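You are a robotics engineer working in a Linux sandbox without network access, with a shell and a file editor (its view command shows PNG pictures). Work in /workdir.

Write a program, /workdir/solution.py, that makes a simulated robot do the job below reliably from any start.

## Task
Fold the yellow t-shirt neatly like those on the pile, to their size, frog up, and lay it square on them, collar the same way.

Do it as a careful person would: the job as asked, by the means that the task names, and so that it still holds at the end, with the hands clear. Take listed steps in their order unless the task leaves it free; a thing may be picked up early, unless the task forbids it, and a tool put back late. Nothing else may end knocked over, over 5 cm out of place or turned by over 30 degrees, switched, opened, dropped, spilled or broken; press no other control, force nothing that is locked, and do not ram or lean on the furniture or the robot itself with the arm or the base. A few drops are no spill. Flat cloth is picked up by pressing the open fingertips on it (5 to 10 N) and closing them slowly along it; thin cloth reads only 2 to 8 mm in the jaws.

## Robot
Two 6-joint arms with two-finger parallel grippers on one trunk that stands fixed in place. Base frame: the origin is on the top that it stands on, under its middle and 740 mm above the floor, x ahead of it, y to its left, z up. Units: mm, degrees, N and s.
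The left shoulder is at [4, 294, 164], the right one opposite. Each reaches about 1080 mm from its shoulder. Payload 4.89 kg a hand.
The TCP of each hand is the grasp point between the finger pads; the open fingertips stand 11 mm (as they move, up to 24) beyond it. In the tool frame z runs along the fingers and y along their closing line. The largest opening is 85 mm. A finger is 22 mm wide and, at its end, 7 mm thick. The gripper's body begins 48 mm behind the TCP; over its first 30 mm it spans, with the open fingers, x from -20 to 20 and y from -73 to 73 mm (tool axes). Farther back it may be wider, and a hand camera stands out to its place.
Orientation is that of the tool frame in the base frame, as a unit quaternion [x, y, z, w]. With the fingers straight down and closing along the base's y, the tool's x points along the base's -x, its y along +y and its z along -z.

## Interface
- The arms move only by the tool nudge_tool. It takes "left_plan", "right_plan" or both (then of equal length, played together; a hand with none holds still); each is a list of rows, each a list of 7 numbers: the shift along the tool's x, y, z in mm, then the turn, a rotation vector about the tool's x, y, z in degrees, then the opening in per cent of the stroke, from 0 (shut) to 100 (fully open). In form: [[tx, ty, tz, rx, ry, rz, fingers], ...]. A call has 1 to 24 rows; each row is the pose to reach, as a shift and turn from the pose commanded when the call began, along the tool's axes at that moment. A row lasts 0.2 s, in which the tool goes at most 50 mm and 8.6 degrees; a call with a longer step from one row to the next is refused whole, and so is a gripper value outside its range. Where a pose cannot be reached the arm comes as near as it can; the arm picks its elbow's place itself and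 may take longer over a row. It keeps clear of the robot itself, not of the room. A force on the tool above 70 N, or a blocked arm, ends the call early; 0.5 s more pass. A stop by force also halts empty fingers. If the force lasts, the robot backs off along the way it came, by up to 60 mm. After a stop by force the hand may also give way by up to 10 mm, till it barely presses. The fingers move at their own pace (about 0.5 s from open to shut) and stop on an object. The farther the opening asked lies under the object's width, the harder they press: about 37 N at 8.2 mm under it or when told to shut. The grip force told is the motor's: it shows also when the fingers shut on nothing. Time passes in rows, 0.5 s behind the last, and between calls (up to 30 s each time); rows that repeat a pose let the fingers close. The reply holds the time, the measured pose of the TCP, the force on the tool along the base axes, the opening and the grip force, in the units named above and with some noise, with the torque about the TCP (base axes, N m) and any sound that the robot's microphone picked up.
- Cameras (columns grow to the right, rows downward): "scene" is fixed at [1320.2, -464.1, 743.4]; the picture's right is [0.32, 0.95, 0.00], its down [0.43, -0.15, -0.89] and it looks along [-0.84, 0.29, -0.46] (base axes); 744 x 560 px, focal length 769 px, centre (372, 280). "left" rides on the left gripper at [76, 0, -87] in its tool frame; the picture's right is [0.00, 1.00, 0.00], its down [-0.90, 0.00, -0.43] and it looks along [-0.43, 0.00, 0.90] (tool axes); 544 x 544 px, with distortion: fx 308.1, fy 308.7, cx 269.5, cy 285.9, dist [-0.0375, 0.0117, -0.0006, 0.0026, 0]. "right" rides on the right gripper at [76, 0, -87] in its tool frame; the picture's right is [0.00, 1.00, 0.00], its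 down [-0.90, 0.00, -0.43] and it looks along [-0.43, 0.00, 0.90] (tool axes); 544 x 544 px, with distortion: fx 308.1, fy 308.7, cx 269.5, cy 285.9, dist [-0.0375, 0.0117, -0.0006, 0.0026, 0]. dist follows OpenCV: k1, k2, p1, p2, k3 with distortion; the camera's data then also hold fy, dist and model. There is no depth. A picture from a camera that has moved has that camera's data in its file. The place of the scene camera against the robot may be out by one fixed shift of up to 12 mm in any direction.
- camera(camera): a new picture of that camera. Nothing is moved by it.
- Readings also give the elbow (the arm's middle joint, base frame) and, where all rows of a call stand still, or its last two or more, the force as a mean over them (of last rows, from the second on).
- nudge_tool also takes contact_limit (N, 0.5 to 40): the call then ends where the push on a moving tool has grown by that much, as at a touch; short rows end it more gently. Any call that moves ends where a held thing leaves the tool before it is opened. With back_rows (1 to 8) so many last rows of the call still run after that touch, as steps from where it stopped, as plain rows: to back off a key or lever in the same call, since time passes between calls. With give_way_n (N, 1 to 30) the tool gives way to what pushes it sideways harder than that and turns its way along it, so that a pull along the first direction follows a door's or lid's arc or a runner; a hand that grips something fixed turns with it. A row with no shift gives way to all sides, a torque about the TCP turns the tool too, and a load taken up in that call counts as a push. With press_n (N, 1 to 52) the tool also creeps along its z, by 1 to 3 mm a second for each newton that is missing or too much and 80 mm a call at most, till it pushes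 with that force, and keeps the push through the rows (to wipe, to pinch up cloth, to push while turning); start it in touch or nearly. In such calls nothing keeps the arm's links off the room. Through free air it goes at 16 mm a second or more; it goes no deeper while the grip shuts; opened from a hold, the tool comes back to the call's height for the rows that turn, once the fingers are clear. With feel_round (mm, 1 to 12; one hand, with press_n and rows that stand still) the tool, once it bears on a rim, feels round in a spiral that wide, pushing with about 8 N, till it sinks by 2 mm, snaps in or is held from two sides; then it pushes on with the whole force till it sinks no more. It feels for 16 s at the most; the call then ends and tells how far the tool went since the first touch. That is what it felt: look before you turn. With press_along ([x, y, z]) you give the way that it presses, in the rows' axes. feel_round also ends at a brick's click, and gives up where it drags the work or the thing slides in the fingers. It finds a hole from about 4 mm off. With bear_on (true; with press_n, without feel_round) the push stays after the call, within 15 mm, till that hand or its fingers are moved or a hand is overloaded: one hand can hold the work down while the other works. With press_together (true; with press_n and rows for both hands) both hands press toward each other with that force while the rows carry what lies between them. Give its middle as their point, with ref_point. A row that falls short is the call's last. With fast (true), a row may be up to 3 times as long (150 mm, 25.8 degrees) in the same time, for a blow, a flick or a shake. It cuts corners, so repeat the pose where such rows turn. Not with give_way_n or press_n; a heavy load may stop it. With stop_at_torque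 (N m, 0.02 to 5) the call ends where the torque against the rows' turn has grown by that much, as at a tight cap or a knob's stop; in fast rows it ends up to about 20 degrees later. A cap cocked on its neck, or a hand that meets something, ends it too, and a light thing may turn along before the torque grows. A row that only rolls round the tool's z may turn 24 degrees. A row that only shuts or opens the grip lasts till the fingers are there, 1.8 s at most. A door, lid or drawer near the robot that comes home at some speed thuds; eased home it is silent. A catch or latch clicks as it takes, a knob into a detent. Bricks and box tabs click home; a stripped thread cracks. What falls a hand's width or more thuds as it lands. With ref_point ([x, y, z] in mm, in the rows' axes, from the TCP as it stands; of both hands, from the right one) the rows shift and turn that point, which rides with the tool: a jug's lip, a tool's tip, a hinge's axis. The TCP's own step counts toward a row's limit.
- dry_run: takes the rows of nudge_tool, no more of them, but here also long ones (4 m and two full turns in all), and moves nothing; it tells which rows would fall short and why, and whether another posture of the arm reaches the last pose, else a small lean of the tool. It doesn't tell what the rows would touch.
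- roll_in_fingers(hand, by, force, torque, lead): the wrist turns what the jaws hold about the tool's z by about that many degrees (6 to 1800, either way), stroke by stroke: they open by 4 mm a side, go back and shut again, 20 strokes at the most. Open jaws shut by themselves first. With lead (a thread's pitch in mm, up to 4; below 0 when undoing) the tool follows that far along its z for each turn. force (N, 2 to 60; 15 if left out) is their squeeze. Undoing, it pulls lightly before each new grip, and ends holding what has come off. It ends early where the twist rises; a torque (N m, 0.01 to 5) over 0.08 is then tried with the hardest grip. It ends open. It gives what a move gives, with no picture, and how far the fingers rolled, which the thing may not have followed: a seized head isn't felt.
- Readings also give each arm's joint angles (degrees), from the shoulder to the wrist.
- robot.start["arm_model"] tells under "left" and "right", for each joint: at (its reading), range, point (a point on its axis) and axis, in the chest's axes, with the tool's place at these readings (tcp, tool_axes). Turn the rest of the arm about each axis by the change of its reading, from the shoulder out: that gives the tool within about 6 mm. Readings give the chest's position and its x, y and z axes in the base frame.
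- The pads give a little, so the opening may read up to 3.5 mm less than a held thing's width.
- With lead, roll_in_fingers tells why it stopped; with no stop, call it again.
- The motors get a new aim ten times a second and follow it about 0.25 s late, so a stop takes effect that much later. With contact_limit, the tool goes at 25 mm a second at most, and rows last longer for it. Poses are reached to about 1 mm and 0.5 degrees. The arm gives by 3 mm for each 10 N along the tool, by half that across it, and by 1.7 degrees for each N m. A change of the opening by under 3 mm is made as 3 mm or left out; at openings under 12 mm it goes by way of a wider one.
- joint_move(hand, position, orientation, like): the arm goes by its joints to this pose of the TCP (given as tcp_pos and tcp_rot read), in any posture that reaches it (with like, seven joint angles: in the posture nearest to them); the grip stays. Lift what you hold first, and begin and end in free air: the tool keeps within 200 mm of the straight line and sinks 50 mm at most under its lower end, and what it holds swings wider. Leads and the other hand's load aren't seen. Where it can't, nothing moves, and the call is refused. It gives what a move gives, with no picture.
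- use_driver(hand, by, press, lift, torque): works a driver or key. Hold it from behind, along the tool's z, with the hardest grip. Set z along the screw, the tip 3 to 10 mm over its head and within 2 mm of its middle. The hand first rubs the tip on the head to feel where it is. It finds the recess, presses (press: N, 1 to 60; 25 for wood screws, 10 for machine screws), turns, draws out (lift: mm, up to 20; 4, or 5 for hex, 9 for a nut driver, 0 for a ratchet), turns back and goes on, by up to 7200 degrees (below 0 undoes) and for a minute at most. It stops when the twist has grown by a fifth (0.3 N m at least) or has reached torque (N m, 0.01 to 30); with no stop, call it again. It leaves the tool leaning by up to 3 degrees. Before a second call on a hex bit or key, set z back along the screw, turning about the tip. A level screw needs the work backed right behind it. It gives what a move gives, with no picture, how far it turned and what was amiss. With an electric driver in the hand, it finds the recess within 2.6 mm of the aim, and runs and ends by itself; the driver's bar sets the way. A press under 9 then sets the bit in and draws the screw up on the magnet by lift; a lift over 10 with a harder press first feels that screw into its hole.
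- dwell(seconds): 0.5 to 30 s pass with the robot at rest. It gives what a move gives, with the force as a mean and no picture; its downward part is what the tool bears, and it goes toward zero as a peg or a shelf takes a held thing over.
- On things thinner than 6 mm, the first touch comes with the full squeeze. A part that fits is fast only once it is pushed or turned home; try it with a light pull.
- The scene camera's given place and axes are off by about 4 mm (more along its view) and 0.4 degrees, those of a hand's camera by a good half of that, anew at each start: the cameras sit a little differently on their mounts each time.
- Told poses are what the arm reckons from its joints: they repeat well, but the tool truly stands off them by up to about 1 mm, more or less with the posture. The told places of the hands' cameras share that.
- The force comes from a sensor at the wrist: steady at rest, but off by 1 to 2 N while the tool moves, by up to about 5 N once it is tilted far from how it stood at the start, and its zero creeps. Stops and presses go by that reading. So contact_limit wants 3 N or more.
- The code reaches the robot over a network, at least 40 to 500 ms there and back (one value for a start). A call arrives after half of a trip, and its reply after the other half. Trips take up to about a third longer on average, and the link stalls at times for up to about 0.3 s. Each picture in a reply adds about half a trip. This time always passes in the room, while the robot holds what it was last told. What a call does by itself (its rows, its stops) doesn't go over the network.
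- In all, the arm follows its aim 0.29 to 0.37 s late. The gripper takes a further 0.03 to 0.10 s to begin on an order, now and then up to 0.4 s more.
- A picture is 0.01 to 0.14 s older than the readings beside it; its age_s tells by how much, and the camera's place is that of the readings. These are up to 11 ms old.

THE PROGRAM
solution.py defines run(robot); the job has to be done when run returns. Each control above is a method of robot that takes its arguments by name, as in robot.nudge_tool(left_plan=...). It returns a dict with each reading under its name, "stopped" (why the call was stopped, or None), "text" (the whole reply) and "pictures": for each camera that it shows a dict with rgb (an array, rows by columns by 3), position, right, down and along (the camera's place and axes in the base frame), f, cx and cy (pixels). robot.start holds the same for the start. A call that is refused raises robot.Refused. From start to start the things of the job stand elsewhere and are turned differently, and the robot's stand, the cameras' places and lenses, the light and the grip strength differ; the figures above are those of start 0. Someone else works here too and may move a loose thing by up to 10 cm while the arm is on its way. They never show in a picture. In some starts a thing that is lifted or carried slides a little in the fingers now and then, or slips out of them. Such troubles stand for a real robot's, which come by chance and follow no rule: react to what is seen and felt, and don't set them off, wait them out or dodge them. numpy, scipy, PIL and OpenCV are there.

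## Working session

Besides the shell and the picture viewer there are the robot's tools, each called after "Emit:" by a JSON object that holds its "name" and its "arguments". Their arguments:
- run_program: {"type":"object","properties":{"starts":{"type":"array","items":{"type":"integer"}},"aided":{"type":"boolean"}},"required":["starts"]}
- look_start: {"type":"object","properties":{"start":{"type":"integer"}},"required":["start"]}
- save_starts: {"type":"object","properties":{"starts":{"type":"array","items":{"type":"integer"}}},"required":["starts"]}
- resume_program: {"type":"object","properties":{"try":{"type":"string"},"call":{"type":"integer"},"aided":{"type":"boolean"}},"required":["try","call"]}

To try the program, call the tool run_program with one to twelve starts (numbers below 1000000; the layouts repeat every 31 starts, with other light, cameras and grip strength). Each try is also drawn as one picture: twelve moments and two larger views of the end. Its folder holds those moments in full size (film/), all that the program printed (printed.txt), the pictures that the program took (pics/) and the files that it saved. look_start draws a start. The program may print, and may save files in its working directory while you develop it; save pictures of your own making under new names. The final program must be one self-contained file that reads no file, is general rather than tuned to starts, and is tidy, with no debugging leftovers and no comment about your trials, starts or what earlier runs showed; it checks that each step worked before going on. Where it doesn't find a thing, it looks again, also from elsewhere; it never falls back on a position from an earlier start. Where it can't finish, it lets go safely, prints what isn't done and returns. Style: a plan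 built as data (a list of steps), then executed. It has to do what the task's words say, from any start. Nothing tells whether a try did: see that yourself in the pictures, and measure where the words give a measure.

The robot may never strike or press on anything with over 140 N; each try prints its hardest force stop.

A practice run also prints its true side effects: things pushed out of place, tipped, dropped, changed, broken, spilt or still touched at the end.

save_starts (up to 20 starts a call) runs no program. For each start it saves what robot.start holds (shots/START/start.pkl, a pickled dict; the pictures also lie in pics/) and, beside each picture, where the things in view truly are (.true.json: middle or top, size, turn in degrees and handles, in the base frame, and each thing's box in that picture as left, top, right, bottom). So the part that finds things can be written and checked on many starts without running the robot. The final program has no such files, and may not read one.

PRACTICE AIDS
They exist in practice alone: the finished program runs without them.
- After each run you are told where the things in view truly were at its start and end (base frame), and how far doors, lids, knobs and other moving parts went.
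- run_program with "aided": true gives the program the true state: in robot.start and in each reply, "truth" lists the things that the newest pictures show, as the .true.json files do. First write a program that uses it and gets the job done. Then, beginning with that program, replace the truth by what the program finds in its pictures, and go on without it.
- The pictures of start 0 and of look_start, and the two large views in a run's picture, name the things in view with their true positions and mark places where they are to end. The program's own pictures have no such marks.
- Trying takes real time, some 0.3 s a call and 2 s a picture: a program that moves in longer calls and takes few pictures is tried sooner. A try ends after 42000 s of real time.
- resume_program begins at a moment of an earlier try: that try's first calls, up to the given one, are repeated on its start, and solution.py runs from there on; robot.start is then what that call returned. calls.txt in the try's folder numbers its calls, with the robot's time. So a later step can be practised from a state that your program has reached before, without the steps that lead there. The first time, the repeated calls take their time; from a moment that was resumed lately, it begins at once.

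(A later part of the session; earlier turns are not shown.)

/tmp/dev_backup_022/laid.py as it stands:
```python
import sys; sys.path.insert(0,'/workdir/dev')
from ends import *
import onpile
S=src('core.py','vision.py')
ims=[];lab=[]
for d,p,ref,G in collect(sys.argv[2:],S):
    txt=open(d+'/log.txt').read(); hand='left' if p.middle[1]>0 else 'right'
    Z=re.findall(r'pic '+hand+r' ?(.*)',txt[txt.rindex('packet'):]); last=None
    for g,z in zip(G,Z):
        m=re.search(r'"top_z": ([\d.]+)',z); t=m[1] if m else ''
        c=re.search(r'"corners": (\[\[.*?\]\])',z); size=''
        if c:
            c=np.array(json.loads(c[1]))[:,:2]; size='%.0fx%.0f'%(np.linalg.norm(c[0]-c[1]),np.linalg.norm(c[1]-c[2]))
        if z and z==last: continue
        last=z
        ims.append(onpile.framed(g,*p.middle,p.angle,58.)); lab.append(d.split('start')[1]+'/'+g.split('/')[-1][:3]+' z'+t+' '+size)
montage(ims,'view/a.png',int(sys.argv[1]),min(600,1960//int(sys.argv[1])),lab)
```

```bash
cd /workdir; sed -n 270,520p dev/job.py; cat dev/devwrap.py dev/main_redo.py dev/main_plain.py
```

```text
        """On each side of a body its shoulder, or else its cuff where that is asked for and shows."""
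        rim = outline(self.on_table())
        along, aside = body.local(rim).T
        return [rim[np.where(cuffs & (out > body.width / 2 + 22) & (along > -10),
                             900 + out - 0.4 * along, along + 0.55 * out - 400 * (out < 110)).argmax()] for out in (-aside, aside)]

    def lay_by_shoulders(self, body):
        tips = self.upper_tips(body, cuffs=False)
        self.lay_by_top(tips, body.middle, body.local(np.mean(tips, 0))[0] + body.length / 2 - 14)

    def lay_by_hem(self, hem):
        """Lays the shirt out by its hem, which lets the shoulders and sleeves fall straight."""
        places = self.places(across(unit(hem[1] - hem[0])))
        self.lay_by_two(hem, ((middle - 216 * toward, -toward, turn) for middle, toward, turn in places), 425, 255)

    def corners_toward(self, angle):
        """The shirt's two outermost corners on one side, with the cloth to the left of their line."""
        rim = outline(self.on_table())
        return [rim[(rim @ direction(angle + turn)).argmax()] for turn in (-45, 45)]

    def next_move(self):
        """The move that brings the shirt, as it lies now, nearest to lying flat, and what to take it by."""
        if self.laid:
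            return "off", self.lay_by_one, self.single_grips()
        if 0 < len(self.moves) < 9 and self.moves != ["off"] and self.moves[-2:] != ["dropped"] * 2:
            last, twice = self.moves[-1], self.moves[-2:] == self.moves[-1:] * 2
            body, off = find_body(self.shirt)
            hem = find_hem(self.view, self.shirt) if last != "one" else None
            ends = farthest_pair(self.on_table())
            note("body", body, "off %.0f" % off, "hem", hem, "ends", ends, "face up", self.face_up())
            if last == "shoulders":
                trailing = self.corners_toward(heading(-self.travel))
                hem = trailing if 240 < np.linalg.norm(trailing[0] - trailing[1]) < 330 else hem
            elif body and body.length > 370 and off < 20:
                if last in ("hem", "turn") and (twice or self.face_up() or body.width < 297):
                    if body.width < 292 or "shoulders" in self.moves[-3:]:
                        return "sleeves", self.lay_by_sleeves, self.upper_tips(body, cuffs=True) + [body.point(-body.length / 2)]
                    return "shoulders", self.lay_by_shoulders, body
                hem = self.corners_toward(body.angle + 180)
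            if hem and not (twice and last in ("hem", "turn")):
                near_enough = abs(wrap(heading(hem[1] - hem[0]) + 90 - self.folding_heading())) < 135
                return "hem" if near_enough else "turn", self.lay_by_hem, hem
            if last == "ends" or last == "sleeves" and not twice:
                return "sleeves", self.lay_by_sleeves, sleeve_tips(self.on_table(), self.travel)
            if last not in ("sleeves", "dropped") and np.linalg.norm(ends[0] - ends[1]) > 320:
                return "ends", self.lay_by_ends, ends
        return "one", self.lay_by_one, self.single_grips()

    def spread(self):
        name, move, hold = self.next_move()
        note("MOVE", name)
        self.moves = [] if name in ("one", "off") else self.moves
        self.moves.append("dropped")
        move(hold)
        self.moves[-1] = name

    def lies_flat(self):
        if self.laid or self.moves[-1] not in ("hem", "turn") or self.face_up():
            return False
        body, off = find_body(self.shirt)
        if body is None or abs(wrap(body.angle - self.folding_heading())) > 45:
            return False
        self.body = aimed_at_collar(body, self.shirt)
        if self.body is None:
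            note("no collar")
            return False
        aside = self.rim()[1]
        farthest = body.point(np.array([-1, -1, 1, 1]) * (body.length / 2 - 18), np.array([140, -140, 70, -70]))[:, 0].max()
        note("flat?", body, "off %.1f" % off, "sleeves", aside.min(), aside.max())
        return body.length > 421 and body.width > 297 and off < 12 and min(aside.max(), -aside.min()) > 168 and farthest < self.edge + 10

    # ---- folding

    def edge_fold(self, outside, inward, crease, loss, rest, brushed=120.0, **pinch):
        """The grip that takes an edge, met on the way in from outside, turns it over a crease and brushes it down."""
        grip, held = edge_grip(self.shirt, outside, inward, **pinch)
        depth = (crease - held) @ inward
        end = held + inward * (2 * depth - loss)
        brush = sweeping(end - inward * min(depth - loss - 8, brushed), end + inward * 42, 1.3 * rest + 6)
        return replace(grip, route=folding(grip, end, rest) + brush)

    def overhang(self, sign):
        """How far the shirt stands out beyond the line of this side's fold, from the hem to the shoulder."""
        along, aside = self.rim()
        stations = np.arange(along.min() + 20, along.max() - 35, 20)
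        return np.array([np.max(sign * aside[np.abs(along - a) < 11], initial=0) for a in stations]) - FOLDED_WIDTH / 2

    def in_place(self):
        """Whether the body still lies at full length near where it was spread."""
        along, aside = self.rim()
        ends = along[np.abs(aside) < 70]
        return len(ends) > 0 and abs(np.ptp(ends) - SHIRT_LENGTH) < 22 and abs(ends.min() + ends.max()) / 2 < 35

    def fold_side(self, sign):
        self.moves = []
        body, half = self.body, FOLDED_WIDTH / 2
        inward = -sign * across(direction(body.angle))
        along, aside = self.rim()
        aside = sign * aside
        lower, upper = [], []
        if aside[along < -130].max() > half + 25:
            hem = along[(aside > half) & (aside < half + 50)].min()
            lower = [self.edge_fold(body.point(hem + up, sign * 200), inward, body.point(0.0, sign * (half - 11)), 0.0, 6.0)
                     for up in (30, 50, 70, 90)]
        cuff = np.where(along > 20, aside + 0.4 * along, 0).argmax()
        if aside[along > 20].max() > half + 25:
            sleeve = min(along[cuff], body.length / 2 - (105 if aside[cuff] > 205 else 122))
            upper = [self.edge_fold(body.point(sleeve, sign * 280), inward, body.point(0.0, sign * (half - 2)), 0.0,
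                                    6.0 + 6 * (sign < 0), least=6.0)]
        if not lower + upper:
            raise Setback("the side does not lie straight")
        self.arms.move(self.take([*itertools.product(lower[:2], upper), *zip(upper + lower)]))

    def sides_folded(self, signs):
        overhang = np.concatenate([self.overhang(sign) for sign in signs])
        note("profile", signs, overhang.round())
        return self.in_place() and overhang.max() < 28 and overhang.min() > -24

    def sides(self, first, last):
        """Where the shirt's two sides run, across the body, between two places along it."""
        along, aside = self.rim()
        within = (along > first) & (along < last)
        return np.median(aside[within & (aside > 30)]), np.median(aside[within & (aside < -30)])

    def fold_half(self):
        body, along = self.body, self.rim()[0]
        sides = self.sides(along.min() + 15, along.min() + 55)
        crease = body.point(along.max() - FOLDED_LENGTH - 12)
        note("hem sides", sides)
        self.arms.move(self.take(
            [self.edge_fold(body.point(along.min() - 20, side - sign * inset), direction(body.angle), crease, 20.0, 16.0, 55.0,
                            least=least, top=8.0) for side, sign in zip(sides, (1, -1))]
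            for least, inset in ((6.0, 20), (6.0, 28), (12.0, 14), (18.0, 20), (28.0, 20), (28.0, 30))))

    def packet_ends(self):
        """Where the fold and the collar of the halved shirt lie along the body."""
        along, aside = self.rim()
        return np.median(along[along < along.min() + 18]), along.max()

    def halved(self):
        """Whether the shirt lies folded in half with its hem flat; follows it if it has turned on the table."""
        packet = least_box(self.shirt, self.body.angle)
        if packet.length < 280 and abs(packet.angle - self.body.angle) > 4:
            self.body = replace(self.body, middle=packet.point((packet.length - self.body.length) / 2), angle=packet.angle)
        fold, neck = self.packet_ends()
        overhang = np.r_[self.overhang(1), self.overhang(-1)]
        rough = roughness(self.view, self.body, (neck - 150, neck - 95), (-72, 72))
        note("halved", fold, neck, overhang.round(), "%.3f" % rough, packet, self.body)
        return 218 < neck - fold < 262 and overhang.max() < 35 and overhang.min() > -30 and rough < 0.052

    # ---- onto the pile

    def lay_on_pile(self):
        body, inward = self.body, -direction(self.body.angle)
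        fold, neck = self.packet_ends()
        middle = self.off_middle = np.mean(self.sides(fold + 25, neck - 45))
        opening = min(np.clip(2 * (neck - fold) - body.length + 14, 56, 74) + 9 * self.weak_pinches, 82)
        grips, held = zip(*(edge_grip(self.on_table(-2), body.point(neck + 20, middle + sign * 66), inward, 6.0, 6.0, opening, 6.0)
                            for sign in (1, -1)))
        pinched = body.local(np.mean(held, 0))[0] + opening / 4
        length, flap = pinched - fold - 12, neck - pinched - 8
        note("packet", fold, neck, middle, length, opening)
        routes = self.take((together(grips, turning_over((grips[0].spot + grips[1].spot) / 2, inward, length, flap - short,
                                                         self.pile.point(111 - (neck - fold) + ahead), direction(self.pile.angle)))
                            for ahead, short in ((0, 0), (11, 0), (0, 18), (25, 18), (0, 36), (0, 54), (36, 18))), force=10.0)
        if min(map(self.arms.width, HANDS)) < 5.5 - self.weak_pinches:
            self.weak_pinches += 1
            raise Setback("a pinch missed some of the layers")
        self.laid, self.weak_pinches, self.strokes = True, 0, 0
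        self.arms.move(routes)

    def top_rim(self):
        """The outline of the pile and what lies on it."""
        return outline(min(pieces(self.top_view.cloth, 20000), key=lambda piece: np.linalg.norm(GRID[piece].mean(0) - self.pile.middle)))

    def laid_print(self):
        """The folded shirt that the frog on top of the pile belongs to."""
        return find_laid(self.top_view, self.pile)

    def curled(self):
        """Whether the collar end stands up or lies turned back."""
        scores = [roughness(self.top_view, self.laid_print(), (27, 56), aside) for aside in ((-72, 0), (0, 72))]
        note("rough %.3f %.3f" % tuple(scores))
        return max(scores) > 0.068

    def wrinkled(self):
        """Whether a wrinkle takes up part of the frog."""
        return area(frogs_on(self.top_view, self.pile)[0]) < 0.93 * FROG_AREA

    def offsets(self):
        """How far the laid shirt lies ahead of its place, and to the left of it at its collar end and at its fold.

        Sideways, this is the mean of what the frog and the outline tell."""
        laid = self.laid_print()
        along, aside = self.pile.local(self.top_rim()).T
        offsets = [self.pile.local(laid.middle)[0] - 4]
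        for station in (STATION, -STATION):
            near = aside[np.abs(along - station) < 20]
            offsets.append((self.pile.local(laid.point(station, -self.off_middle))[1] + near.max() + near.min()) / 2)
        note("offsets", np.round(offsets))
        return offsets

    def on_pile(self, margin=70.0):
        """Whether the shirt lies frog up on the pile, collar the same way, with all of it within a margin of the edges."""
        laid = self.laid and not self.beside_pile() and self.laid_print()
        if not laid:
            return False
        shift, turn = self.pile.local(laid.middle), wrap(laid.angle - self.pile.angle)
        beyond = self.pile.distance(self.top_rim()).max()
        note("on pile", shift, turn, beyond, area(frogs_on(self.top_view, self.pile)[0]))
        return max(np.abs(shift).max(), beyond) < margin and abs(turn) < 4 + 0.3 * margin

    def lies_neat(self):
        """Whether the shirt lies smooth and square on the pile; the more strokes it has had, the less exactly it need lie."""
        play = min(10 + 2 * self.strokes, 16)
        return self.on_pile(20.0) and not self.curled() and not self.wrinkled() and np.abs(self.offsets()).max() < play

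    def worth_stroking(self):
        """Whether what is amiss on the pile is something that strokes can mend."""
        return self.on_pile(55.0) and (self.curled() or np.abs(self.offsets()).max() > 7)

    def stroke(self, lines, height):
        """Strokes from place to place on the pile, with both hands at once where they have room."""
        strokes = [stroking(self.pile.point(*start), self.pile.point(*end), PILE_HEIGHT + height, self.pile.angle) for start, end in lines]
        note("stroke", np.round(lines).tolist(), height)
        at_once = assign(strokes, IDLE, HANDS, self.arms.space)[0] > 5
        for group in [strokes] if at_once else [[stroke] for stroke in strokes]:
            self.arms.move(self.reach_for([group])[1])

    def drag(self, ahead, front, back, height):
        """Draws the shirt back from these offsets with two fingertips, at the end that has to lead."""
        at_collar = abs(front) - 2 * ahead > abs(back)
        station, left = (STATION, front) if at_collar else (-STATION, back)
        lines = []
        for aside in (55.0, -55.0):
            place = np.array([station - 5, aside])
            offset = np.array([ahead - aside * (front - back) / (2 * STATION), left])
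            lines.append((place + offset, place - DRAG_LAG * unit(offset) * (np.linalg.norm(offset) > 6)))
        self.stroke(lines, height - 3 * at_collar)

    def smooth(self):
        """Strokes the collar end flat if it is curled, or else draws the shirt square onto the pile."""
        ahead, front, back = self.offsets()
        height = max(14 - 1.5 * self.strokes, 11)
        self.strokes += 1
        if self.curled():
            self.stroke([((ahead + 55, front + aside), (ahead + 122, front + aside)) for aside in (60, -60)], height - 2)
        else:
            self.drag(ahead, front, back, height)


import time, json
np.set_printoptions(precision=1, suppress=True, linewidth=200)
def note(*a):
    with open('log.txt','a') as f: print(*a,file=f)
class Logged:
    def __init__(s,robot): s.r=robot; s.start=robot.start; s.Refused=robot.Refused; s.n=0; s.t=robot.start.get('t',0)
    def nudge_tool(s,**kw):
        t0=time.time(); s.n+=1
        try: o=s.r.nudge_tool(**kw)
        except s.Refused as e: note(f'#{s.n} REFUSED',e,time.time()-t0); raise
        hs=[h for h in HANDS if h+'_plan' in kw]
        note(f"#{s.n} t={o['t']:.1f} (+{o['t']-s.t:.1f}) real={time.time()-t0:.0f} rows={len(kw[hs[0]+'_plan'])}",{k:v for k,v in kw.items() if not k.endswith('plan')} or '',o['stopped'] or '',*re.findall('.*out of reach.*',o['text']))
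        s.t=o['t']
        for h in hs:
            ax=Rotation.from_quat(o[h+'_tcp_rot']).as_matrix(); y,l=yaw_and_lean(ax)
            note(f"      {h} tip {np.array(o[h+'_tcp_pos'])+TIP*ax[:,2]} yaw {y:.0f} lean {l} F {o[h+'_force']} w {o[h+'_gripper_width']} gf {o[h+'_finger_force']}")
        return o
    def dwell(s,**kw):
        s.n+=1; note(f'#{s.n} dwell'); return s.r.dwell(**kw)
    def camera(s,**kw):
        s.n+=1; o=s.r.camera(**kw)
        tr=[x for x in o.get('truth',[]) or [] if x['name']=='yellow t-shirt']
        note(f"#{s.n} pic {kw['camera']}",json.dumps({k:v for k,v in tr[0].items() if k in('own_corners','lies_open','neck','top_z','centre','corners')}|{'pile':[x['centre'][:2]+[x['yaw']] for x in o['truth'] if x['name'].startswith('folded')]}) if tr else '')
        return o
class Enough(Exception): pass
LAST_START=440.
PLAN.append(Step("DEV SUCCESS", lambda j: None, lambda j: False))
_carry=carry_out
def carry_out(job,step):
    if step.name.startswith('DEV'):
        note('SUCCESS',job.arms.time()); print('success',round(job.arms.time())); return False
    r=_carry(job,step)
    if not r: note('FAILED',step.name,job.arms.time()); print('failed',step.name,round(job.arms.time()))
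    return r
def limited(act):
    def f(job):
        if job.arms.time()>470: raise Enough
        act(job)
    return f
for st in PLAN[:-2]: st.act=limited(st.act)
def run(robot):
    note('wall',time.time())
    try: execute(Job(Logged(robot)))
    except Enough: pass
    note('wall',time.time())
_carry=carry_out
def carry_out(job,step):
    r=_carry(job,step)
    if not r: note('FAILED',step.name,job.arms.time())
    elif step is PLAN[-1]: note('SUCCESS',job.arms.time())
    return r
_run=run
def run(robot):
    note('wall',time.time())
    _run(Logged(robot))
    note('wall',time.time())
```

```bash
cd /workdir; python3 dev/laid.py 6 'runs/023*'; cat dev/laid.py dev/seq.py
```

```text
# laid.py cols pats : every look at the shirt on the pile, in the pile's measured frame
import sys,re; sys.path.insert(0,'/workdir/dev')
from ld import *
import numpy as np, cv2, seq, onpile
S=onpile.S
def states(pats):
    for d in sorted(g for p in pats for g in glob.glob(p)):
        L=open(d+'/log.txt').read().split('\n'); P=seq.allpics(d); k=-1; laid=False; pile=None; ref=None; cur=None
        for l in L:
            m=re.match(r'pile Box\(middle=array\(\[ *(-?[\d.]+) *, *(-?[\d.]+) *\]\), angle=(?:np.float64\()?(-?[\d.]+)',l)
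            if m: pile=S.Box(np.array([float(m[1]),float(m[2])]),float(m[3]),214,182); hand='left' if pile.middle[1]>0 else 'right'
            if l.startswith('packet'): pile=S.find_pile(load(cur)) or pile if not laid else pile; laid=True
            if l.startswith('setback a pinch') and not any(1 for _ in ()): laid=laid and step!='turn'
            if l.startswith('STEP'): step=l.split()[1]
            if l.startswith('MOVE'): laid=False
            m=re.match(r'#\d+ pic (\w+) ?(.*)',l)
            if m:
                k+=1
                if pile and m[1]==hand and k<len(P):
                    cur=P[k]
                    if laid: yield d,cur,pile,json.loads(m[2]) if m[2] else {}
if __name__=='__main__':
    ims=[];lab=[]
    for d,g,p,T in states(sys.argv[2:]):
        ims.append(onpile.framed(g,*p.middle,p.angle,58.)); lab.append(d.split('start')[1]+'/'+g.split('/')[-1][:3]+' z%s'%T.get('top_z',''))
    montage(ims,'view/a.png',int(sys.argv[1]),min(600,1960//int(sys.argv[1])),lab)
# seq.py cols runs[:from[:to]]... : ortho views of the shirt camera at every look, with the move that followed
import sys,re; sys.path.insert(0,'/workdir/dev')
from ld import *
import numpy as np, cv2
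def looks(d):
    out=[]
    for g in sorted(glob.glob(d+'/pics/*.png')):
        if 'scene' in g or '/000_' in g: continue
        c=json.load(open(g[:-4]+'.json'))
        if c['position'][2]>580: out.append(g)
    return out
def marks(d):
    m={}; n=0
    for l in open(d+'/log.txt'):
        r=re.match(r'#(\d+) pic',l)
        if r: n=int(r[1]); m[n]=dict(t='',g=[])
        elif not n: continue
        elif l.startswith('MOVE'): m[n]['t']+=' '+l[5:].strip()
        elif l.startswith('STEP') and 'spread' not in l: m[n]['t']+=' '+l[5:].strip().replace('fold ','').replace('in the ','')[:14]
        elif l.startswith('face up True'): m[n]['t']+=' FLIP'
        elif l.startswith('setback'): m[n]['t']+=' !'
        elif l.startswith('take'): m[n]['g']+=[(float(a),float(b),float(c)) for a,b,c in re.findall(r'array\(\[ *(-?[\d.]+) *, *(-?[\d.]+) *\]\), (-?\d+)',l)]
    ks=sorted(m); P=allpics(d); out={}
    for i,(k,g) in enumerate(zip(ks,P)): out[g]=m[k]
    L=looks(d); last=None
    for g in P:
        if g in L: last=g
        elif last and g in out: out[last]=dict(t=out[last]['t']+out[g]['t'],g=out[last]['g']+out[g]['g'])
    return out
def allpics(d): return [g for g in sorted(glob.glob(d+'/pics/*.png')) if '/000_' not in g]
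if __name__=='__main__':
    cols=int(sys.argv[1]); ims=[];lab=[]
    for d in sys.argv[2:]:
        d,*r=d.split(':'); L=looks(d); M=marks(d)
        if r: L=L[int(r[0]):int(r[1]) if len(r)>1 else None]
        for g in L:
            c=load(g); y0=-460 if c['position'][1]<0 else -300
            im=ortho(c,x0=70,x1=690,y0=y0,y1=y0+760,s=2)[:,:,::-1].copy(); k=M.get(g,dict(t='',g=[]))
            for x,y,yaw in k['g']:
                h=19.5*np.array([-np.sin(np.radians(yaw)),np.cos(np.radians(yaw))]); P=lambda q:(int((q[1]-y0)/2),int((q[0]-70)/2))
                cv2.line(im,P([x,y]-h),P([x,y]+h),(255,0,0),2)
            ims.append(im); lab.append(d.split('start')[1]+'/'+os.path.basename(g)[:3]+k['t'])
        while len(ims)%cols: ims.append(np.zeros_like(ims[0])); lab.append('')
    montage(ims,'/workdir/view/a.png',cols,min(380,1960//cols),lab)
```

View /workdir/view/a.png

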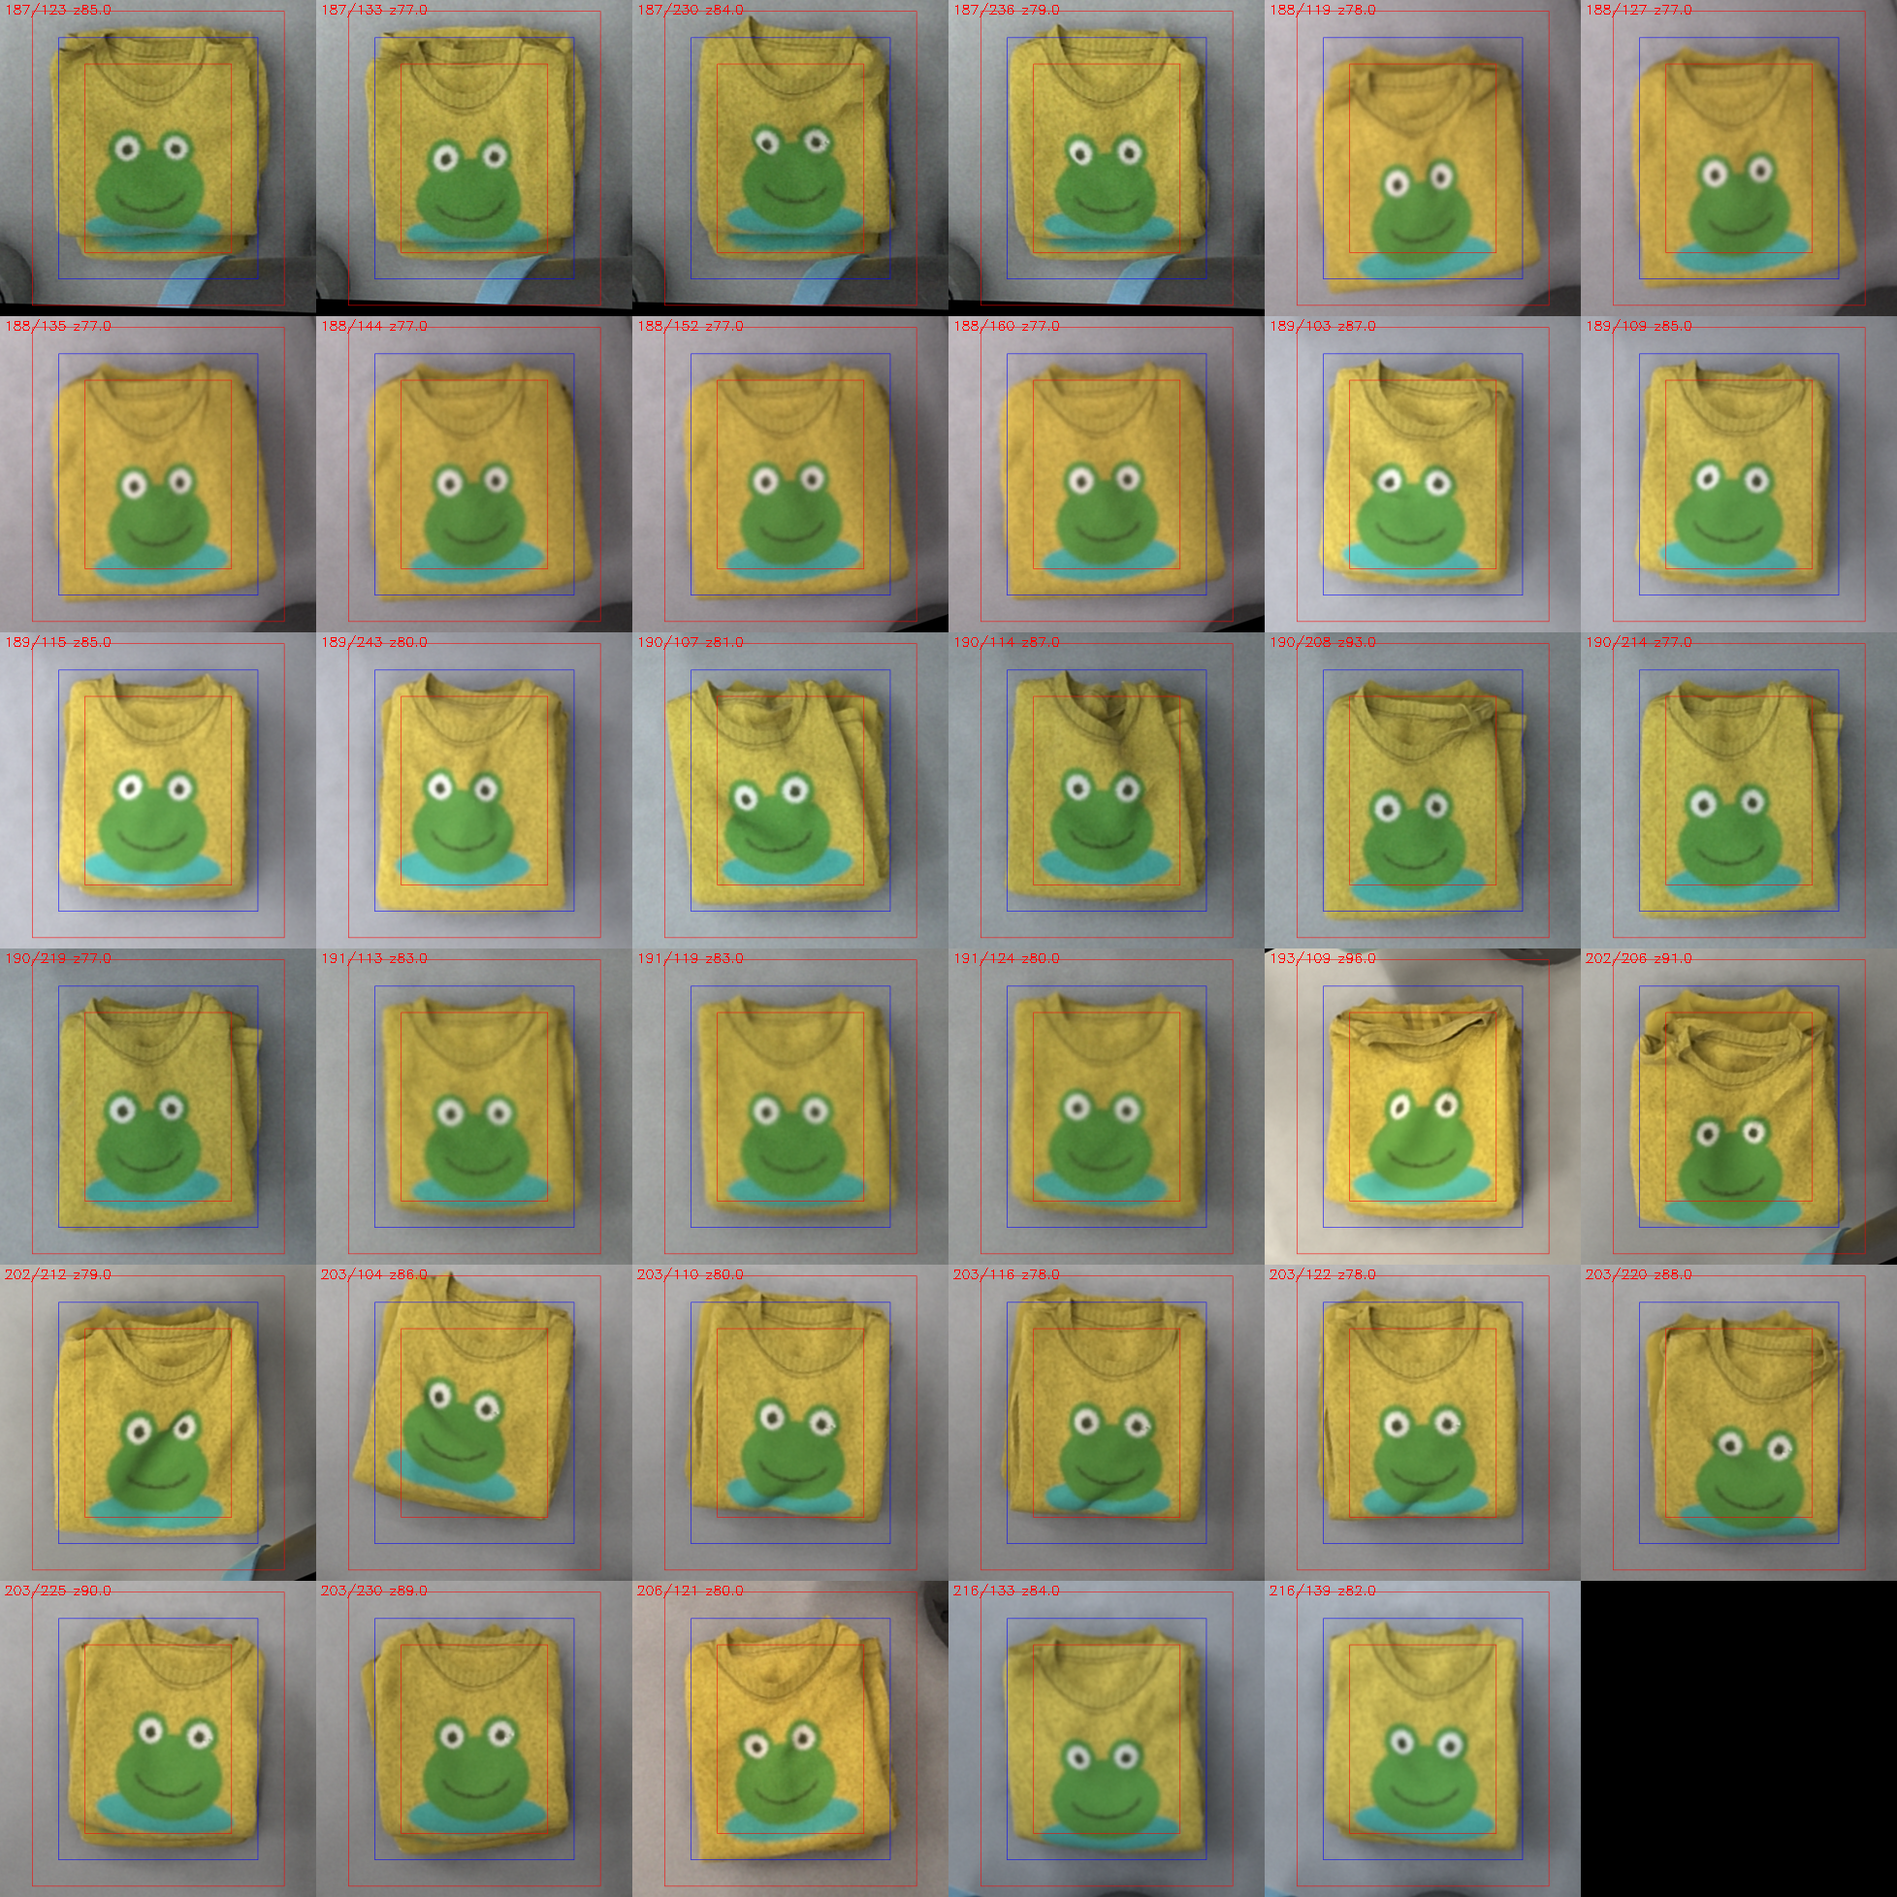

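```bash
cd /workdir; for s in 193 190 202 188 203 216 191; do echo == $s; grep -E "^(rough|on pile|offsets|stroke|packet|halved|SUCCESS|FAILED|profile|flat)" runs/023_start$s/log.txt | cut -c1-220; done
```

```text
== 193
flat? Box(middle=array([342.4, -76.6]), angle=np.float64(0.255308478210334), length=np.float64(435.4827547126607), width=np.float64(307.1940695582194)) off 2.7 sleeves -232.7404552977878 199.1436807189771
profile [1] [-3. -5. -3. -3. -3. -1. -1. -1. -0. -0. -0. -0.  0.  0.  0.  0.  0.  1.  1. -1.]
profile [1, -1] [-7. -7. -7. -5. -5. -3. -3. -3. -2. -2. -2. -2. -2. -2. -2. -2. -2. -3. -3. -3. -5. -5. -3. -3.  1.  3.  3.  5.  5.  4.  4.  4.  2.  2.  4.  4.  2.  2.  1. -1.]
halved -27.937105417334394 211.30990773620496 [ 4.  2. -2. -2. -2. -2. -2. -1. -1. -1.  6.  6.  4.  6.  6.  8.  8.  6.  1. -1.] 0.018 Box(middle=array([432.2, -82.1]), angle=-1.1457595825195193, length=np.float64(241.431
packet -27.937105417334394 211.30990773620496 -2.9244077903212897 157.988559457726 57.01127159441796
on pile [ 4.6 -2.9] -1.4582536810810325 2.582748423359817 5876.0
on pile [ 4.6 -2.9] -1.4582536810810325 2.582748423359817 5876.0
rough 0.032 0.063
offsets [ 1. -3.  1.]
SUCCESS 223.8
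flat? Box(middle=array([340.2, -72.9]), angle=np.float64(1.7415887238293166), length=np.float64(435.80564661479184), width=np.float64(309.36866613956056)) off 3.3 sleeves -200.6584215894473 191.9175155935864
== 190
flat? Box(middle=array([409.8,  -4.3]), angle=np.float64(-0.657821662642462), length=np.float64(431.59871352559645), width=np.float64(307.80229030790474)) off 3.7 sleeves -189.97285120340248 197.9516227919358
profile [1] [-7. -5. -4. -4. -2. -2. -2. -2. -2. -2. -4. -5. -5. -5. -5. -5. -3. -3. -4. -4.]
profile [1, -1] [ -9. -11.  -9.  -8.  -8.  -6.  -6.  -6.  -8.  -8. -10. -11. -11. -11. -11.  -9. -11. -10. -10. -10.  -5.  -3.  -0.  -0.   4.   6.   6.   6.   6.   6.   5.   5.   5.   3.   3.   3.   3.   4.   4.
halved -24.339112815321794 213.81602013609495 [ -3.  -3.  -5.  -7.  -7.  -9. -11. -11. -10. -10.   9.   9.   9.   7.   7.   5.   7.   5.   4.   4.] 0.041 Box(middle=array([503.,  -6.]), angle=1.8318679906315083e-15, leng
packet -24.339112815321794 213.81602013609495 -7.485038318958374 156.12146866848892 58.71155237723701
on pile [ 2.1 21.5] 17.204101780934593 26.749311292527224 5796.0
on pile [ 2.1 21.5] 17.204101780934593 26.749311292527224 5796.0
offsets [-2. 38.  8.]
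rough 0.040 0.029
stroke [[[39.0, 93.0], [57.0, 49.0]], [[67.0, -17.0], [53.0, -61.0]]] 11.0
on pile [6.8 6.7] 6.718111237226424 5.285160265613115 5780.0
rough 0.053 0.030
offsets [ 3. 11.  3.]
SUCCESS 234.3
flat? Box(middle=array([415.8,   0. ]), angle=np.float64(-0.6103405077198275), length=np.float64(434.4658394160246), width=np.float64(315.6730659784489)) off 3.4 sleeves -188.5986938571017 210.6448841580971
profile [1] [17. 13.  4.  6.  7.  7.  7.  6.  5.  3.  1.  2.  0.  1. -1. -0. -0. -2. -3. -5.]
profile [1, -1] [15. 11.  2.  2.  5.  5.  4.  2.  2.  1. -1. -2. -4. -3. -5. -4. -6. -6. -7. -9. -1. -2. -2.  2.  3.  5.  5.  6.  6.  5.  5.  5.  4.  3.  3.  5.  4.  6.  6.  3.]
halved -30.970786145038577 213.31733103881464 [ 7. 10. 12. 13. 13. 13. 14. 12. 15. -5.  5.  5.  4.  2.  3.  5.  5.  4.  4.  3.] 0.025 Box(middle=array([507.,   0.]), angle=-1.9984014443252818e-14, length=np.float64(246.0
packet -30.970786145038577 213.31733103881464 4.218654448297279 160.20532097009183 68.11039495168183
on pile [-12.   8.] 4.046769109440419 15.296200673427364 5988.0
on pile [-12.   8.] 4.046769109440419 15.296200673427364 5988.0
rough 0.032 0.036
offsets [-16.   1.   1.]
offsets [-16.   1.   1.]
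rough 0.032 0.036
stroke [[[39.0, 56.0], [61.0, 55.0]], [[39.0, -54.0], [61.0, -55.0]]] 11.0
on pile [-8.3  7.9] 3.539281351011738 14.024832058725366 6104.0
rough 0.030 0.039
offsets [-12.   1.   2.]
on pile [-8.3  7.9] 3.539281351011738 14.024832058725366 6104.0
rough 0.030 0.039
offsets [-12.   1.   2.]
offsets [-12.   1.   2.]
rough 0.030 0.039
stroke [[[43.0, 56.0], [61.0, 55.0]], [[42.0, -54.0], [61.0, -55.0]]] 9.5
on pile [1.2 9.4] 4.340171230252537 10.226880406490125 6136.0
rough 0.030 0.039
offsets [-3.  2.  2.]
SUCCESS 491.6
== 202
flat? Box(middle=array([427.3,  40.7]), angle=np.float64(-176.6971640408967), length=np.float64(432.76947220223815), width=np.float64(300.6992526005909)) off 4.1 sleeves -191.6768056002297 201.1242926992173
profile [1] [-4. -4. -3.  0.  3.  7.  8.  8.  9.  9.  8.  8.  7.  6.  7.  7.  8.  8.  7.  8.]
profile [1, -1] [-10. -10.  -9.  -6.  -3.  -1.   0.   2.   1.   1.   0.   1.   1.   0.  -0.   1.   0.  -0.  -1.   0.  -6.  -7.  -9.  -8.  -7.  -7.  -4.  -3.  -3.  -2.  -2.  -3.  -4.  -4.  -5.  -4.  -4.  -3.  -3.
halved -35.63456026565753 203.4405266973027 [ 0. -1. -1. -1. -1. -1.  0.  0.  1.  1. -2. -2. -4. -4. -4. -3. -3. -1. -1. -3.] 0.054 Box(middle=array([344.6,  43. ]), angle=-177.87890362739563, length=np.float64(241.24200
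FAILED fold the hem up to the shoulders 173.5
flat? Box(middle=array([439.7,  33.1]), angle=np.float64(-173.77394524545207), length=np.float64(433.85474037955254), width=np.float64(311.512910346343)) off 3.6 sleeves -169.03630374829817 202.17435010360498
profile [1] [-3. -2.  0.  2.  3.  5.  5.  5.  5.  5.  4.  3.  3.  2.  1. -1. -2. -2. -4. -5.]
profile [1, -1] [-12. -11.  -9.  -7.  -6.  -4.  -4.  -3.  -2.  -2.  -2.  -3.  -3.  -4.  -4.  -5.  -6.  -6.  -8. -10.  -2.  -1.   0.   1.   4.   6.   8.  10.  12.  11.  12.  14.  14.  14.  14.  17.  18.  19.  20.
halved 34.843047364674874 265.8213618058438 [ 1.  1.  1.  0.  1.  0.  0.  0. -1. -3. 16. 16. 15. 15. 15. 17. 18. 17. 16. 15.] 0.016 Box(middle=array([291.6,  23.9]), angle=-173.75808572769165, length=np.float64(235.56392
packet 34.843047364674874 265.8213618058438 -7.7550934346192335 152.47831444116895 56.0
on pile [-22.2  12.7] 10.09670800080221 11.974319033840331 6236.0
on pile [-22.2  12.7] 10.09670800080221 11.974319033840331 6236.0
offsets [-26.  21.   7.]
rough 0.048 0.026
stroke [[[23.0, 76.0], [60.0, 52.0]], [[35.0, -34.0], [59.0, -59.0]]] 11.0
on pile [-2.9 -5.7] -3.09584279736265 9.746960515709645 5752.0
rough 0.037 0.032
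offsets [-7.  0.  2.]
SUCCESS 444.4
== 188
flat? Box(middle=array([419.8,  44. ]), angle=np.float64(178.55952535279567), length=np.float64(438.57361752288546), width=np.float64(300.13823929679825)) off 3.8 sleeves -207.77439593275028 244.5472866291031
profile [1] [15. 15. 14. 15. 16. 17. 16. 14. 13. 13. 12. 12. 11. 12. 13. 13. 14. 13. 14. 13.]
profile [1, -1] [14. 13. 14. 15. 16. 16. 15. 14. 13. 12. 11. 11. 11. 11. 10. 11. 12. 12. 11. 11. -2. -1.  2.  5.  6.  8.  9.  9.  9.  9. 10.  9.  8.  5.  5.  4.  4.  6.  5.  4.]
halved -32.56951115368733 206.4247404038891 [21. 21. 20. 21. 20. 19. 22. 23. 23. 19.  8.  8.  7.  4.  3.  4.  3.  4.  4.  4.] 0.019 Box(middle=array([334.7,  43.6]), angle=178.4306411743164, length=np.float64(243.3607355
packet -32.56951115368733 206.4247404038891 8.194807187045441 162.49425155757643 56.0
on pile [-17.5   3.5] 6.742885623574551 20.339769761472084 5796.0
on pile [-17.5   3.5] 6.742885623574551 20.339769761472084 5796.0
offsets [-21.   3. -12.]
rough 0.026 0.033
stroke [[[27.0, 58.0], [61.0, 54.0]], [[41.0, -52.0], [61.0, -56.0]]] 11.0
on pile [-9.9  0.1] 4.478096507484565 20.38040234419475 5896.0
on pile [-9.9  0.1] 4.478096507484565 20.38040234419475 5896.0
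rough 0.026 0.026
offsets [-14.   0. -12.]
offsets [-14.   0. -12.]
rough 0.026 0.026
stroke [[[35.0, 55.0], [61.0, 55.0]], [[47.0, -55.0], [61.0, -55.0]]] 9.5
on pile [-5.3 -1.1] 3.0236758039549443 20.380401479075942 5924.0
on pile [-5.3 -1.1] 3.0236758039549443 20.380401479075942 5924.0
rough 0.023 0.026
offsets [ -9.  -1. -13.]
offsets [ -9.  -1. -13.]
rough 0.023 0.026
stroke [[[40.0, 54.0], [61.0, 55.0]], [[51.0, -56.0], [55.0, -55.0]]] 8.0
on pile [-3.5 -1. ] 2.781112392428014 20.380401479075942 5924.0
on pile [-3.5 -1. ] 2.781112392428014 20.380401479075942 5924.0
rough 0.023 0.027
offsets [ -7.  -1. -12.]
offsets [ -7.  -1. -12.]
rough 0.023 0.027
stroke [[[42.0, 54.0], [61.0, 55.0]], [[53.0, -56.0], [55.0, -55.0]]] 8
on pile [-1.8 -2. ] 1.9648517535985093 21.012857270645256 5924.0
on pile [-1.8 -2. ] 1.9648517535985093 21.012857270645256 5924.0
rough 0.024 0.027
offsets [ -6.  -2. -13.]
offsets [ -6.  -2. -13.]
rough 0.024 0.027
stroke [[[44.0, 53.0], [61.0, 56.0]], [[54.0, -57.0], [55.0, -55.0]]] 8
on pile [-1.3 -1.6] 2.2110013017193637 21.012857270645256 5948.0
on pile [-1.3 -1.6] 2.2110013017193637 21.012857270645256 5948.0
rough 0.024 0.028
offsets [ -5.  -2. -13.]
FAILED smooth and square it on the pile 362.4
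== 203
flat? Box(middle=array([440.5,  82.3]), angle=np.float64(-162.12704162858574), length=np.float64(430.7014558679774), width=np.float64(314.99005790344097)) off 5.1 sleeves -206.41721763399454 199.3538485300697
profile [1] [ 5.  8. 10. 10. 10.  8.  7.  5.  5.  4.  4.  3.  3.  1.  1.  0. -1. -1. -1. -1.]
profile [1, -1] [-2.  2.  3.  3.  3.  3.  2.  0.  1. -0. -0. -0. -1. -2. -2. -3. -4. -4. -5. -6. -8. -7. -6. -2.  1.  2.  2.  3.  3.  3.  3.  3.  2.  0.  1.  1.  1. -1. -1. -3.]
halved -27.478551086315733 202.85406141391192 [-2. -2. -2. -2. -1. -1. -1. -1. -0.  9.  9.  8.  7.  5.  3.  0. -1. -2.] 0.027 Box(middle=array([355.6,  67.2]), angle=-161.5650520324707, length=np.float64(230.213814585592
packet -27.478551086315733 202.85406141391192 -2.704789050465024 150.33261250022764 56.0
on pile [26.6 11.1] -6.628482039456657 35.069854537459264 5768.0
on pile [26.6 11.1] -6.628482039456657 35.069854537459264 5768.0
offsets [23.  2. 26.]
rough 0.034 0.032
stroke [[[-31.0, 81.0], [-70.0, 51.0]], [[-53.0, -29.0], [-67.0, -60.0]]] 14.0
on pile [  7.8 -10.6] -7.088729071517065 23.982818132632758 5792.0
on pile [  7.8 -10.6] -7.088729071517065 23.982818132632758 5792.0
rough 0.033 0.034
offsets [  4. -10.   5.]
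offsets [  4. -10.   5.]
rough 0.033 0.034
stroke [[[-54.0, 60.0], [-70.0, 52.0]], [[-68.0, -50.0], [-62.0, -60.0]]] 12.5
on pile [  5.1 -11.1] -5.704375576315641 23.982818132632758 5644.0
on pile [  5.1 -11.1] -5.704375576315641 23.982818132632758 5644.0
rough 0.031 0.035
offsets [ 1. -9.  4.]
offsets [ 1. -9.  4.]
rough 0.031 0.035
stroke [[[62.0, 46.0], [51.0, 60.0]], [[50.0, -64.0], [58.0, -50.0]]] 8.0
on pile [ 4.9 -4.5] 0.29307097048396713 17.232650243942942 5692.0
rough 0.029 0.036
offsets [1. 5. 4.]
SUCCESS 223.2
flat? Box(middle=array([407.8, 162.9]), angle=np.float64(172.40999436851183), length=np.float64(431.8024172513031), width=np.float64(309.2630774080923)) off 3.2 sleeves -184.14286719014558 196.49751460982688
profile [1] [-4. -3. -2. -3. -3. -3. -2. -2. -2. -1. -1. -1. -1. -2. -2. -3. -3. -2. -2. -2.]
profile [1, -1] [-11.  -9. -10. -10. -10. -10.  -9.  -8.  -8.  -8.  -7.  -7.  -7.  -8.  -8.  -9.  -9.  -8.  -8.  -9.   3.   3.   3.   4.   5.   8.   9.  10.   9.   8.   6.   6.   5.   4.   4.   6.   6.   7.   7.
halved -14.098791374348474 215.90120862565152 [ 4.  4.  4.  4.  4.  2.  4.  4.  4.  0.  2.  4.  4.  4.  2. -0.  2.  2.] 0.017 Box(middle=array([311., 193.]), angle=180.0, length=np.float64(230.0), width=np.float64(190.0)
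packet -14.098791374348474 215.90120862565152 1.4210854715202004e-14 155.5 56.0
on pile [-20.  -25.1] -14.655695732923533 7.713356647898891 6252.0
on pile [-20.  -25.1] -14.655695732923533 7.713356647898891 6252.0
offsets [-24. -26. -13.]
rough 0.076 0.035
stroke [[[31.0, 34.0], [98.0, 34.0]], [[31.0, -86.0], [98.0, -86.0]]] 12.0
on pile [  6.8 -21.6] -10.59012090504308 9.906185419136278 6420.0
on pile [  6.8 -21.6] -10.59012090504308 9.906185419136278 6420.0
rough 0.040 0.032
offsets [  3. -22. -10.]
offsets [  3. -22. -10.]
rough 0.040 0.032
stroke [[[64.0, 33.0], [53.0, 61.0]], [[52.0, -77.0], [56.0, -49.0]]] 9.5
on pile [ 6.3 -6.5] -2.0155542421481414 15.447322381401676 6348.0
rough 0.024 0.032
offsets [ 2.  7. -2.]
SUCCESS 458.5
== 216
flat? Box(middle=array([416.4,  53.6]), angle=np.float64(176.34769536378064), length=np.float64(429.9149396870644), width=np.float64(314.5687451226487)) off 4.7 sleeves -215.3321007466377 194.66441454122236
profile [1] [-4. -6. -5. -4. -3. -2. -1. -2. -0. -0. -1. -1.  0. -1.  0. -0.  1.  2.  2.  1.]
profile [1, -1] [-4. -6. -8. -5. -3. -3. -3. -2. -2. -2. -2. -2. -2. -2. -2. -2. -1. -1. -2. -3.  6.  6.  5.  6.  5.  4.  2.  1.  2.  1.  2.  2.  1.  1.  2.  2.  2.  3.  2.  3.]
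halved -16.51517822944028 214.9575208156041 [2. 3. 3. 4. 4. 3. 2. 2. 5. 2. 3. 3. 4. 5. 5. 5. 4. 4.] 0.014 Box(middle=array([320.4,  59.6]), angle=171.11934661865234, length=np.float64(232.80034849122066), width=np.float6
packet -16.51517822944028 214.9575208156041 -0.6483782382535992 152.9726990450444 56.0
on pile [-13.3   7.8] 12.501586639174377 6.902544043872254 6168.0
on pile [-13.3   7.8] 12.501586639174377 6.902544043872254 6168.0
offsets [-17.  15.  -3.]
rough 0.031 0.024
stroke [[[29.0, 70.0], [60.0, 52.0]], [[46.0, -40.0], [58.0, -60.0]]] 11.0
on pile [-0.8 -1.2] 3.8441606766893415 2.351600248833563 6236.0
rough 0.028 0.025
offsets [-5.  1. -2.]
SUCCESS 274.8
flat? Box(middle=array([437.2,  40.5]), angle=np.float64(-174.17591086182156), length=np.float64(433.6936243163045), width=np.float64(314.85472206566357)) off 4.5 sleeves -195.52513979671596 205.0053412754359
profile [1] [-10.  -9.  -7.  -5.  -4.  -2.  -2.  -2.  -1.  -1.  -1.  -1.  -0.   0.   1.   1.   2.   3.   2.   1.]
== 191
flat? Box(middle=array([382.8, -88.6]), angle=np.float64(1.3404614203479754), length=np.float64(436.45352446968843), width=np.float64(312.49552368666235)) off 3.6 sleeves -216.20279304377635 201.91489800826065
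profile [1] [-3. -4. -3. -3. -2. -2. -1. -1. -1. -2. -3. -3. -4. -2. -3. -2. -2. -0. -1.  0.]
profile [1, -1] [ -8.  -8.  -7.  -7.  -7.  -6.  -6.  -7.  -6.  -6.  -9.  -9. -10. -10. -11. -10. -10. -10. -11. -10. -10.  -8.  -5.  -5.  -2.   1.   1.   2.   4.   5.   3.   4.   2.   3.   1.   2.   2.   1.   1.
halved -31.657194455490643 205.77451538352614 [-3. -1. -2. -1. -1. -1.  0.  1.  1. -1.  1. -0.  0.  1.  1.  2.  2.  1.  1. -0.] 0.018 Box(middle=array([468.4, -86.2]), angle=2.1210963726043683, length=np.float64(239.0953
packet -31.657194455490643 205.77451538352614 -0.9261998037184753 159.93170983901672 56.0
on pile [-2.7  1.2] 8.68145097313689 10.713372236077333 6136.0
on pile [-2.7  1.2] 8.68145097313689 10.713372236077333 6136.0
rough 0.029 0.027
offsets [ -7.   0. -13.]
offsets [ -7.   0. -13.]
rough 0.029 0.027
stroke [[[42.0, 55.0], [61.0, 55.0]], [[54.0, -55.0], [55.0, -55.0]]] 11.0
on pile [-1.4  0.9] 8.227161108402498 10.67395480284884 6192.0
rough 0.025 0.027
offsets [ -5.  -0. -13.]
on pile [-1.4  0.9] 8.227161108402498 10.67395480284884 6192.0
rough 0.025 0.027
offsets [ -5.  -0. -13.]
offsets [ -5.  -0. -13.]
rough 0.025 0.027
stroke [[[-76.0, 42.0], [-61.0, 60.0]], [[-65.0, -68.0], [-65.0, -49.0]]] 12.5
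on pile [1.5 3.7] 1.1855097151528184 5.186672767025087 6148.0
rough 0.025 0.028
offsets [-3. -2.  0.]
SUCCESS 257.1
flat? Box(middle=array([381.1, -85.9]), angle=np.float64(0.5220354868091307), length=np.float64(432.3919562562546), width=np.float64(312.2812362863296)) off 2.8 sleeves -186.80478412280686 215.3418659592774
profile [1] [-7. -7. -4. -4. -2. -2. -2. -0. -0. -1. -3. -3. -3. -3. -6. -6. -6. -6. -6. -6.]
profile [1, -1] [-11.  -9.  -8.  -6.  -6.  -4.  -4.  -4.  -7.  -7.  -7.  -7.  -7.  -9. -10. -10. -12. -12. -12. -13. -21. -19. -18. -12.  -8.  -6.  -2.   3.   3.   3.   5.   5.   5.   4.   6.   6.   6.   6.   6.
```

```bash
cd /workdir; python3 dev/seq.py 6 runs/023_start212 runs/023_start192:5 
```

```text
(no output)
```

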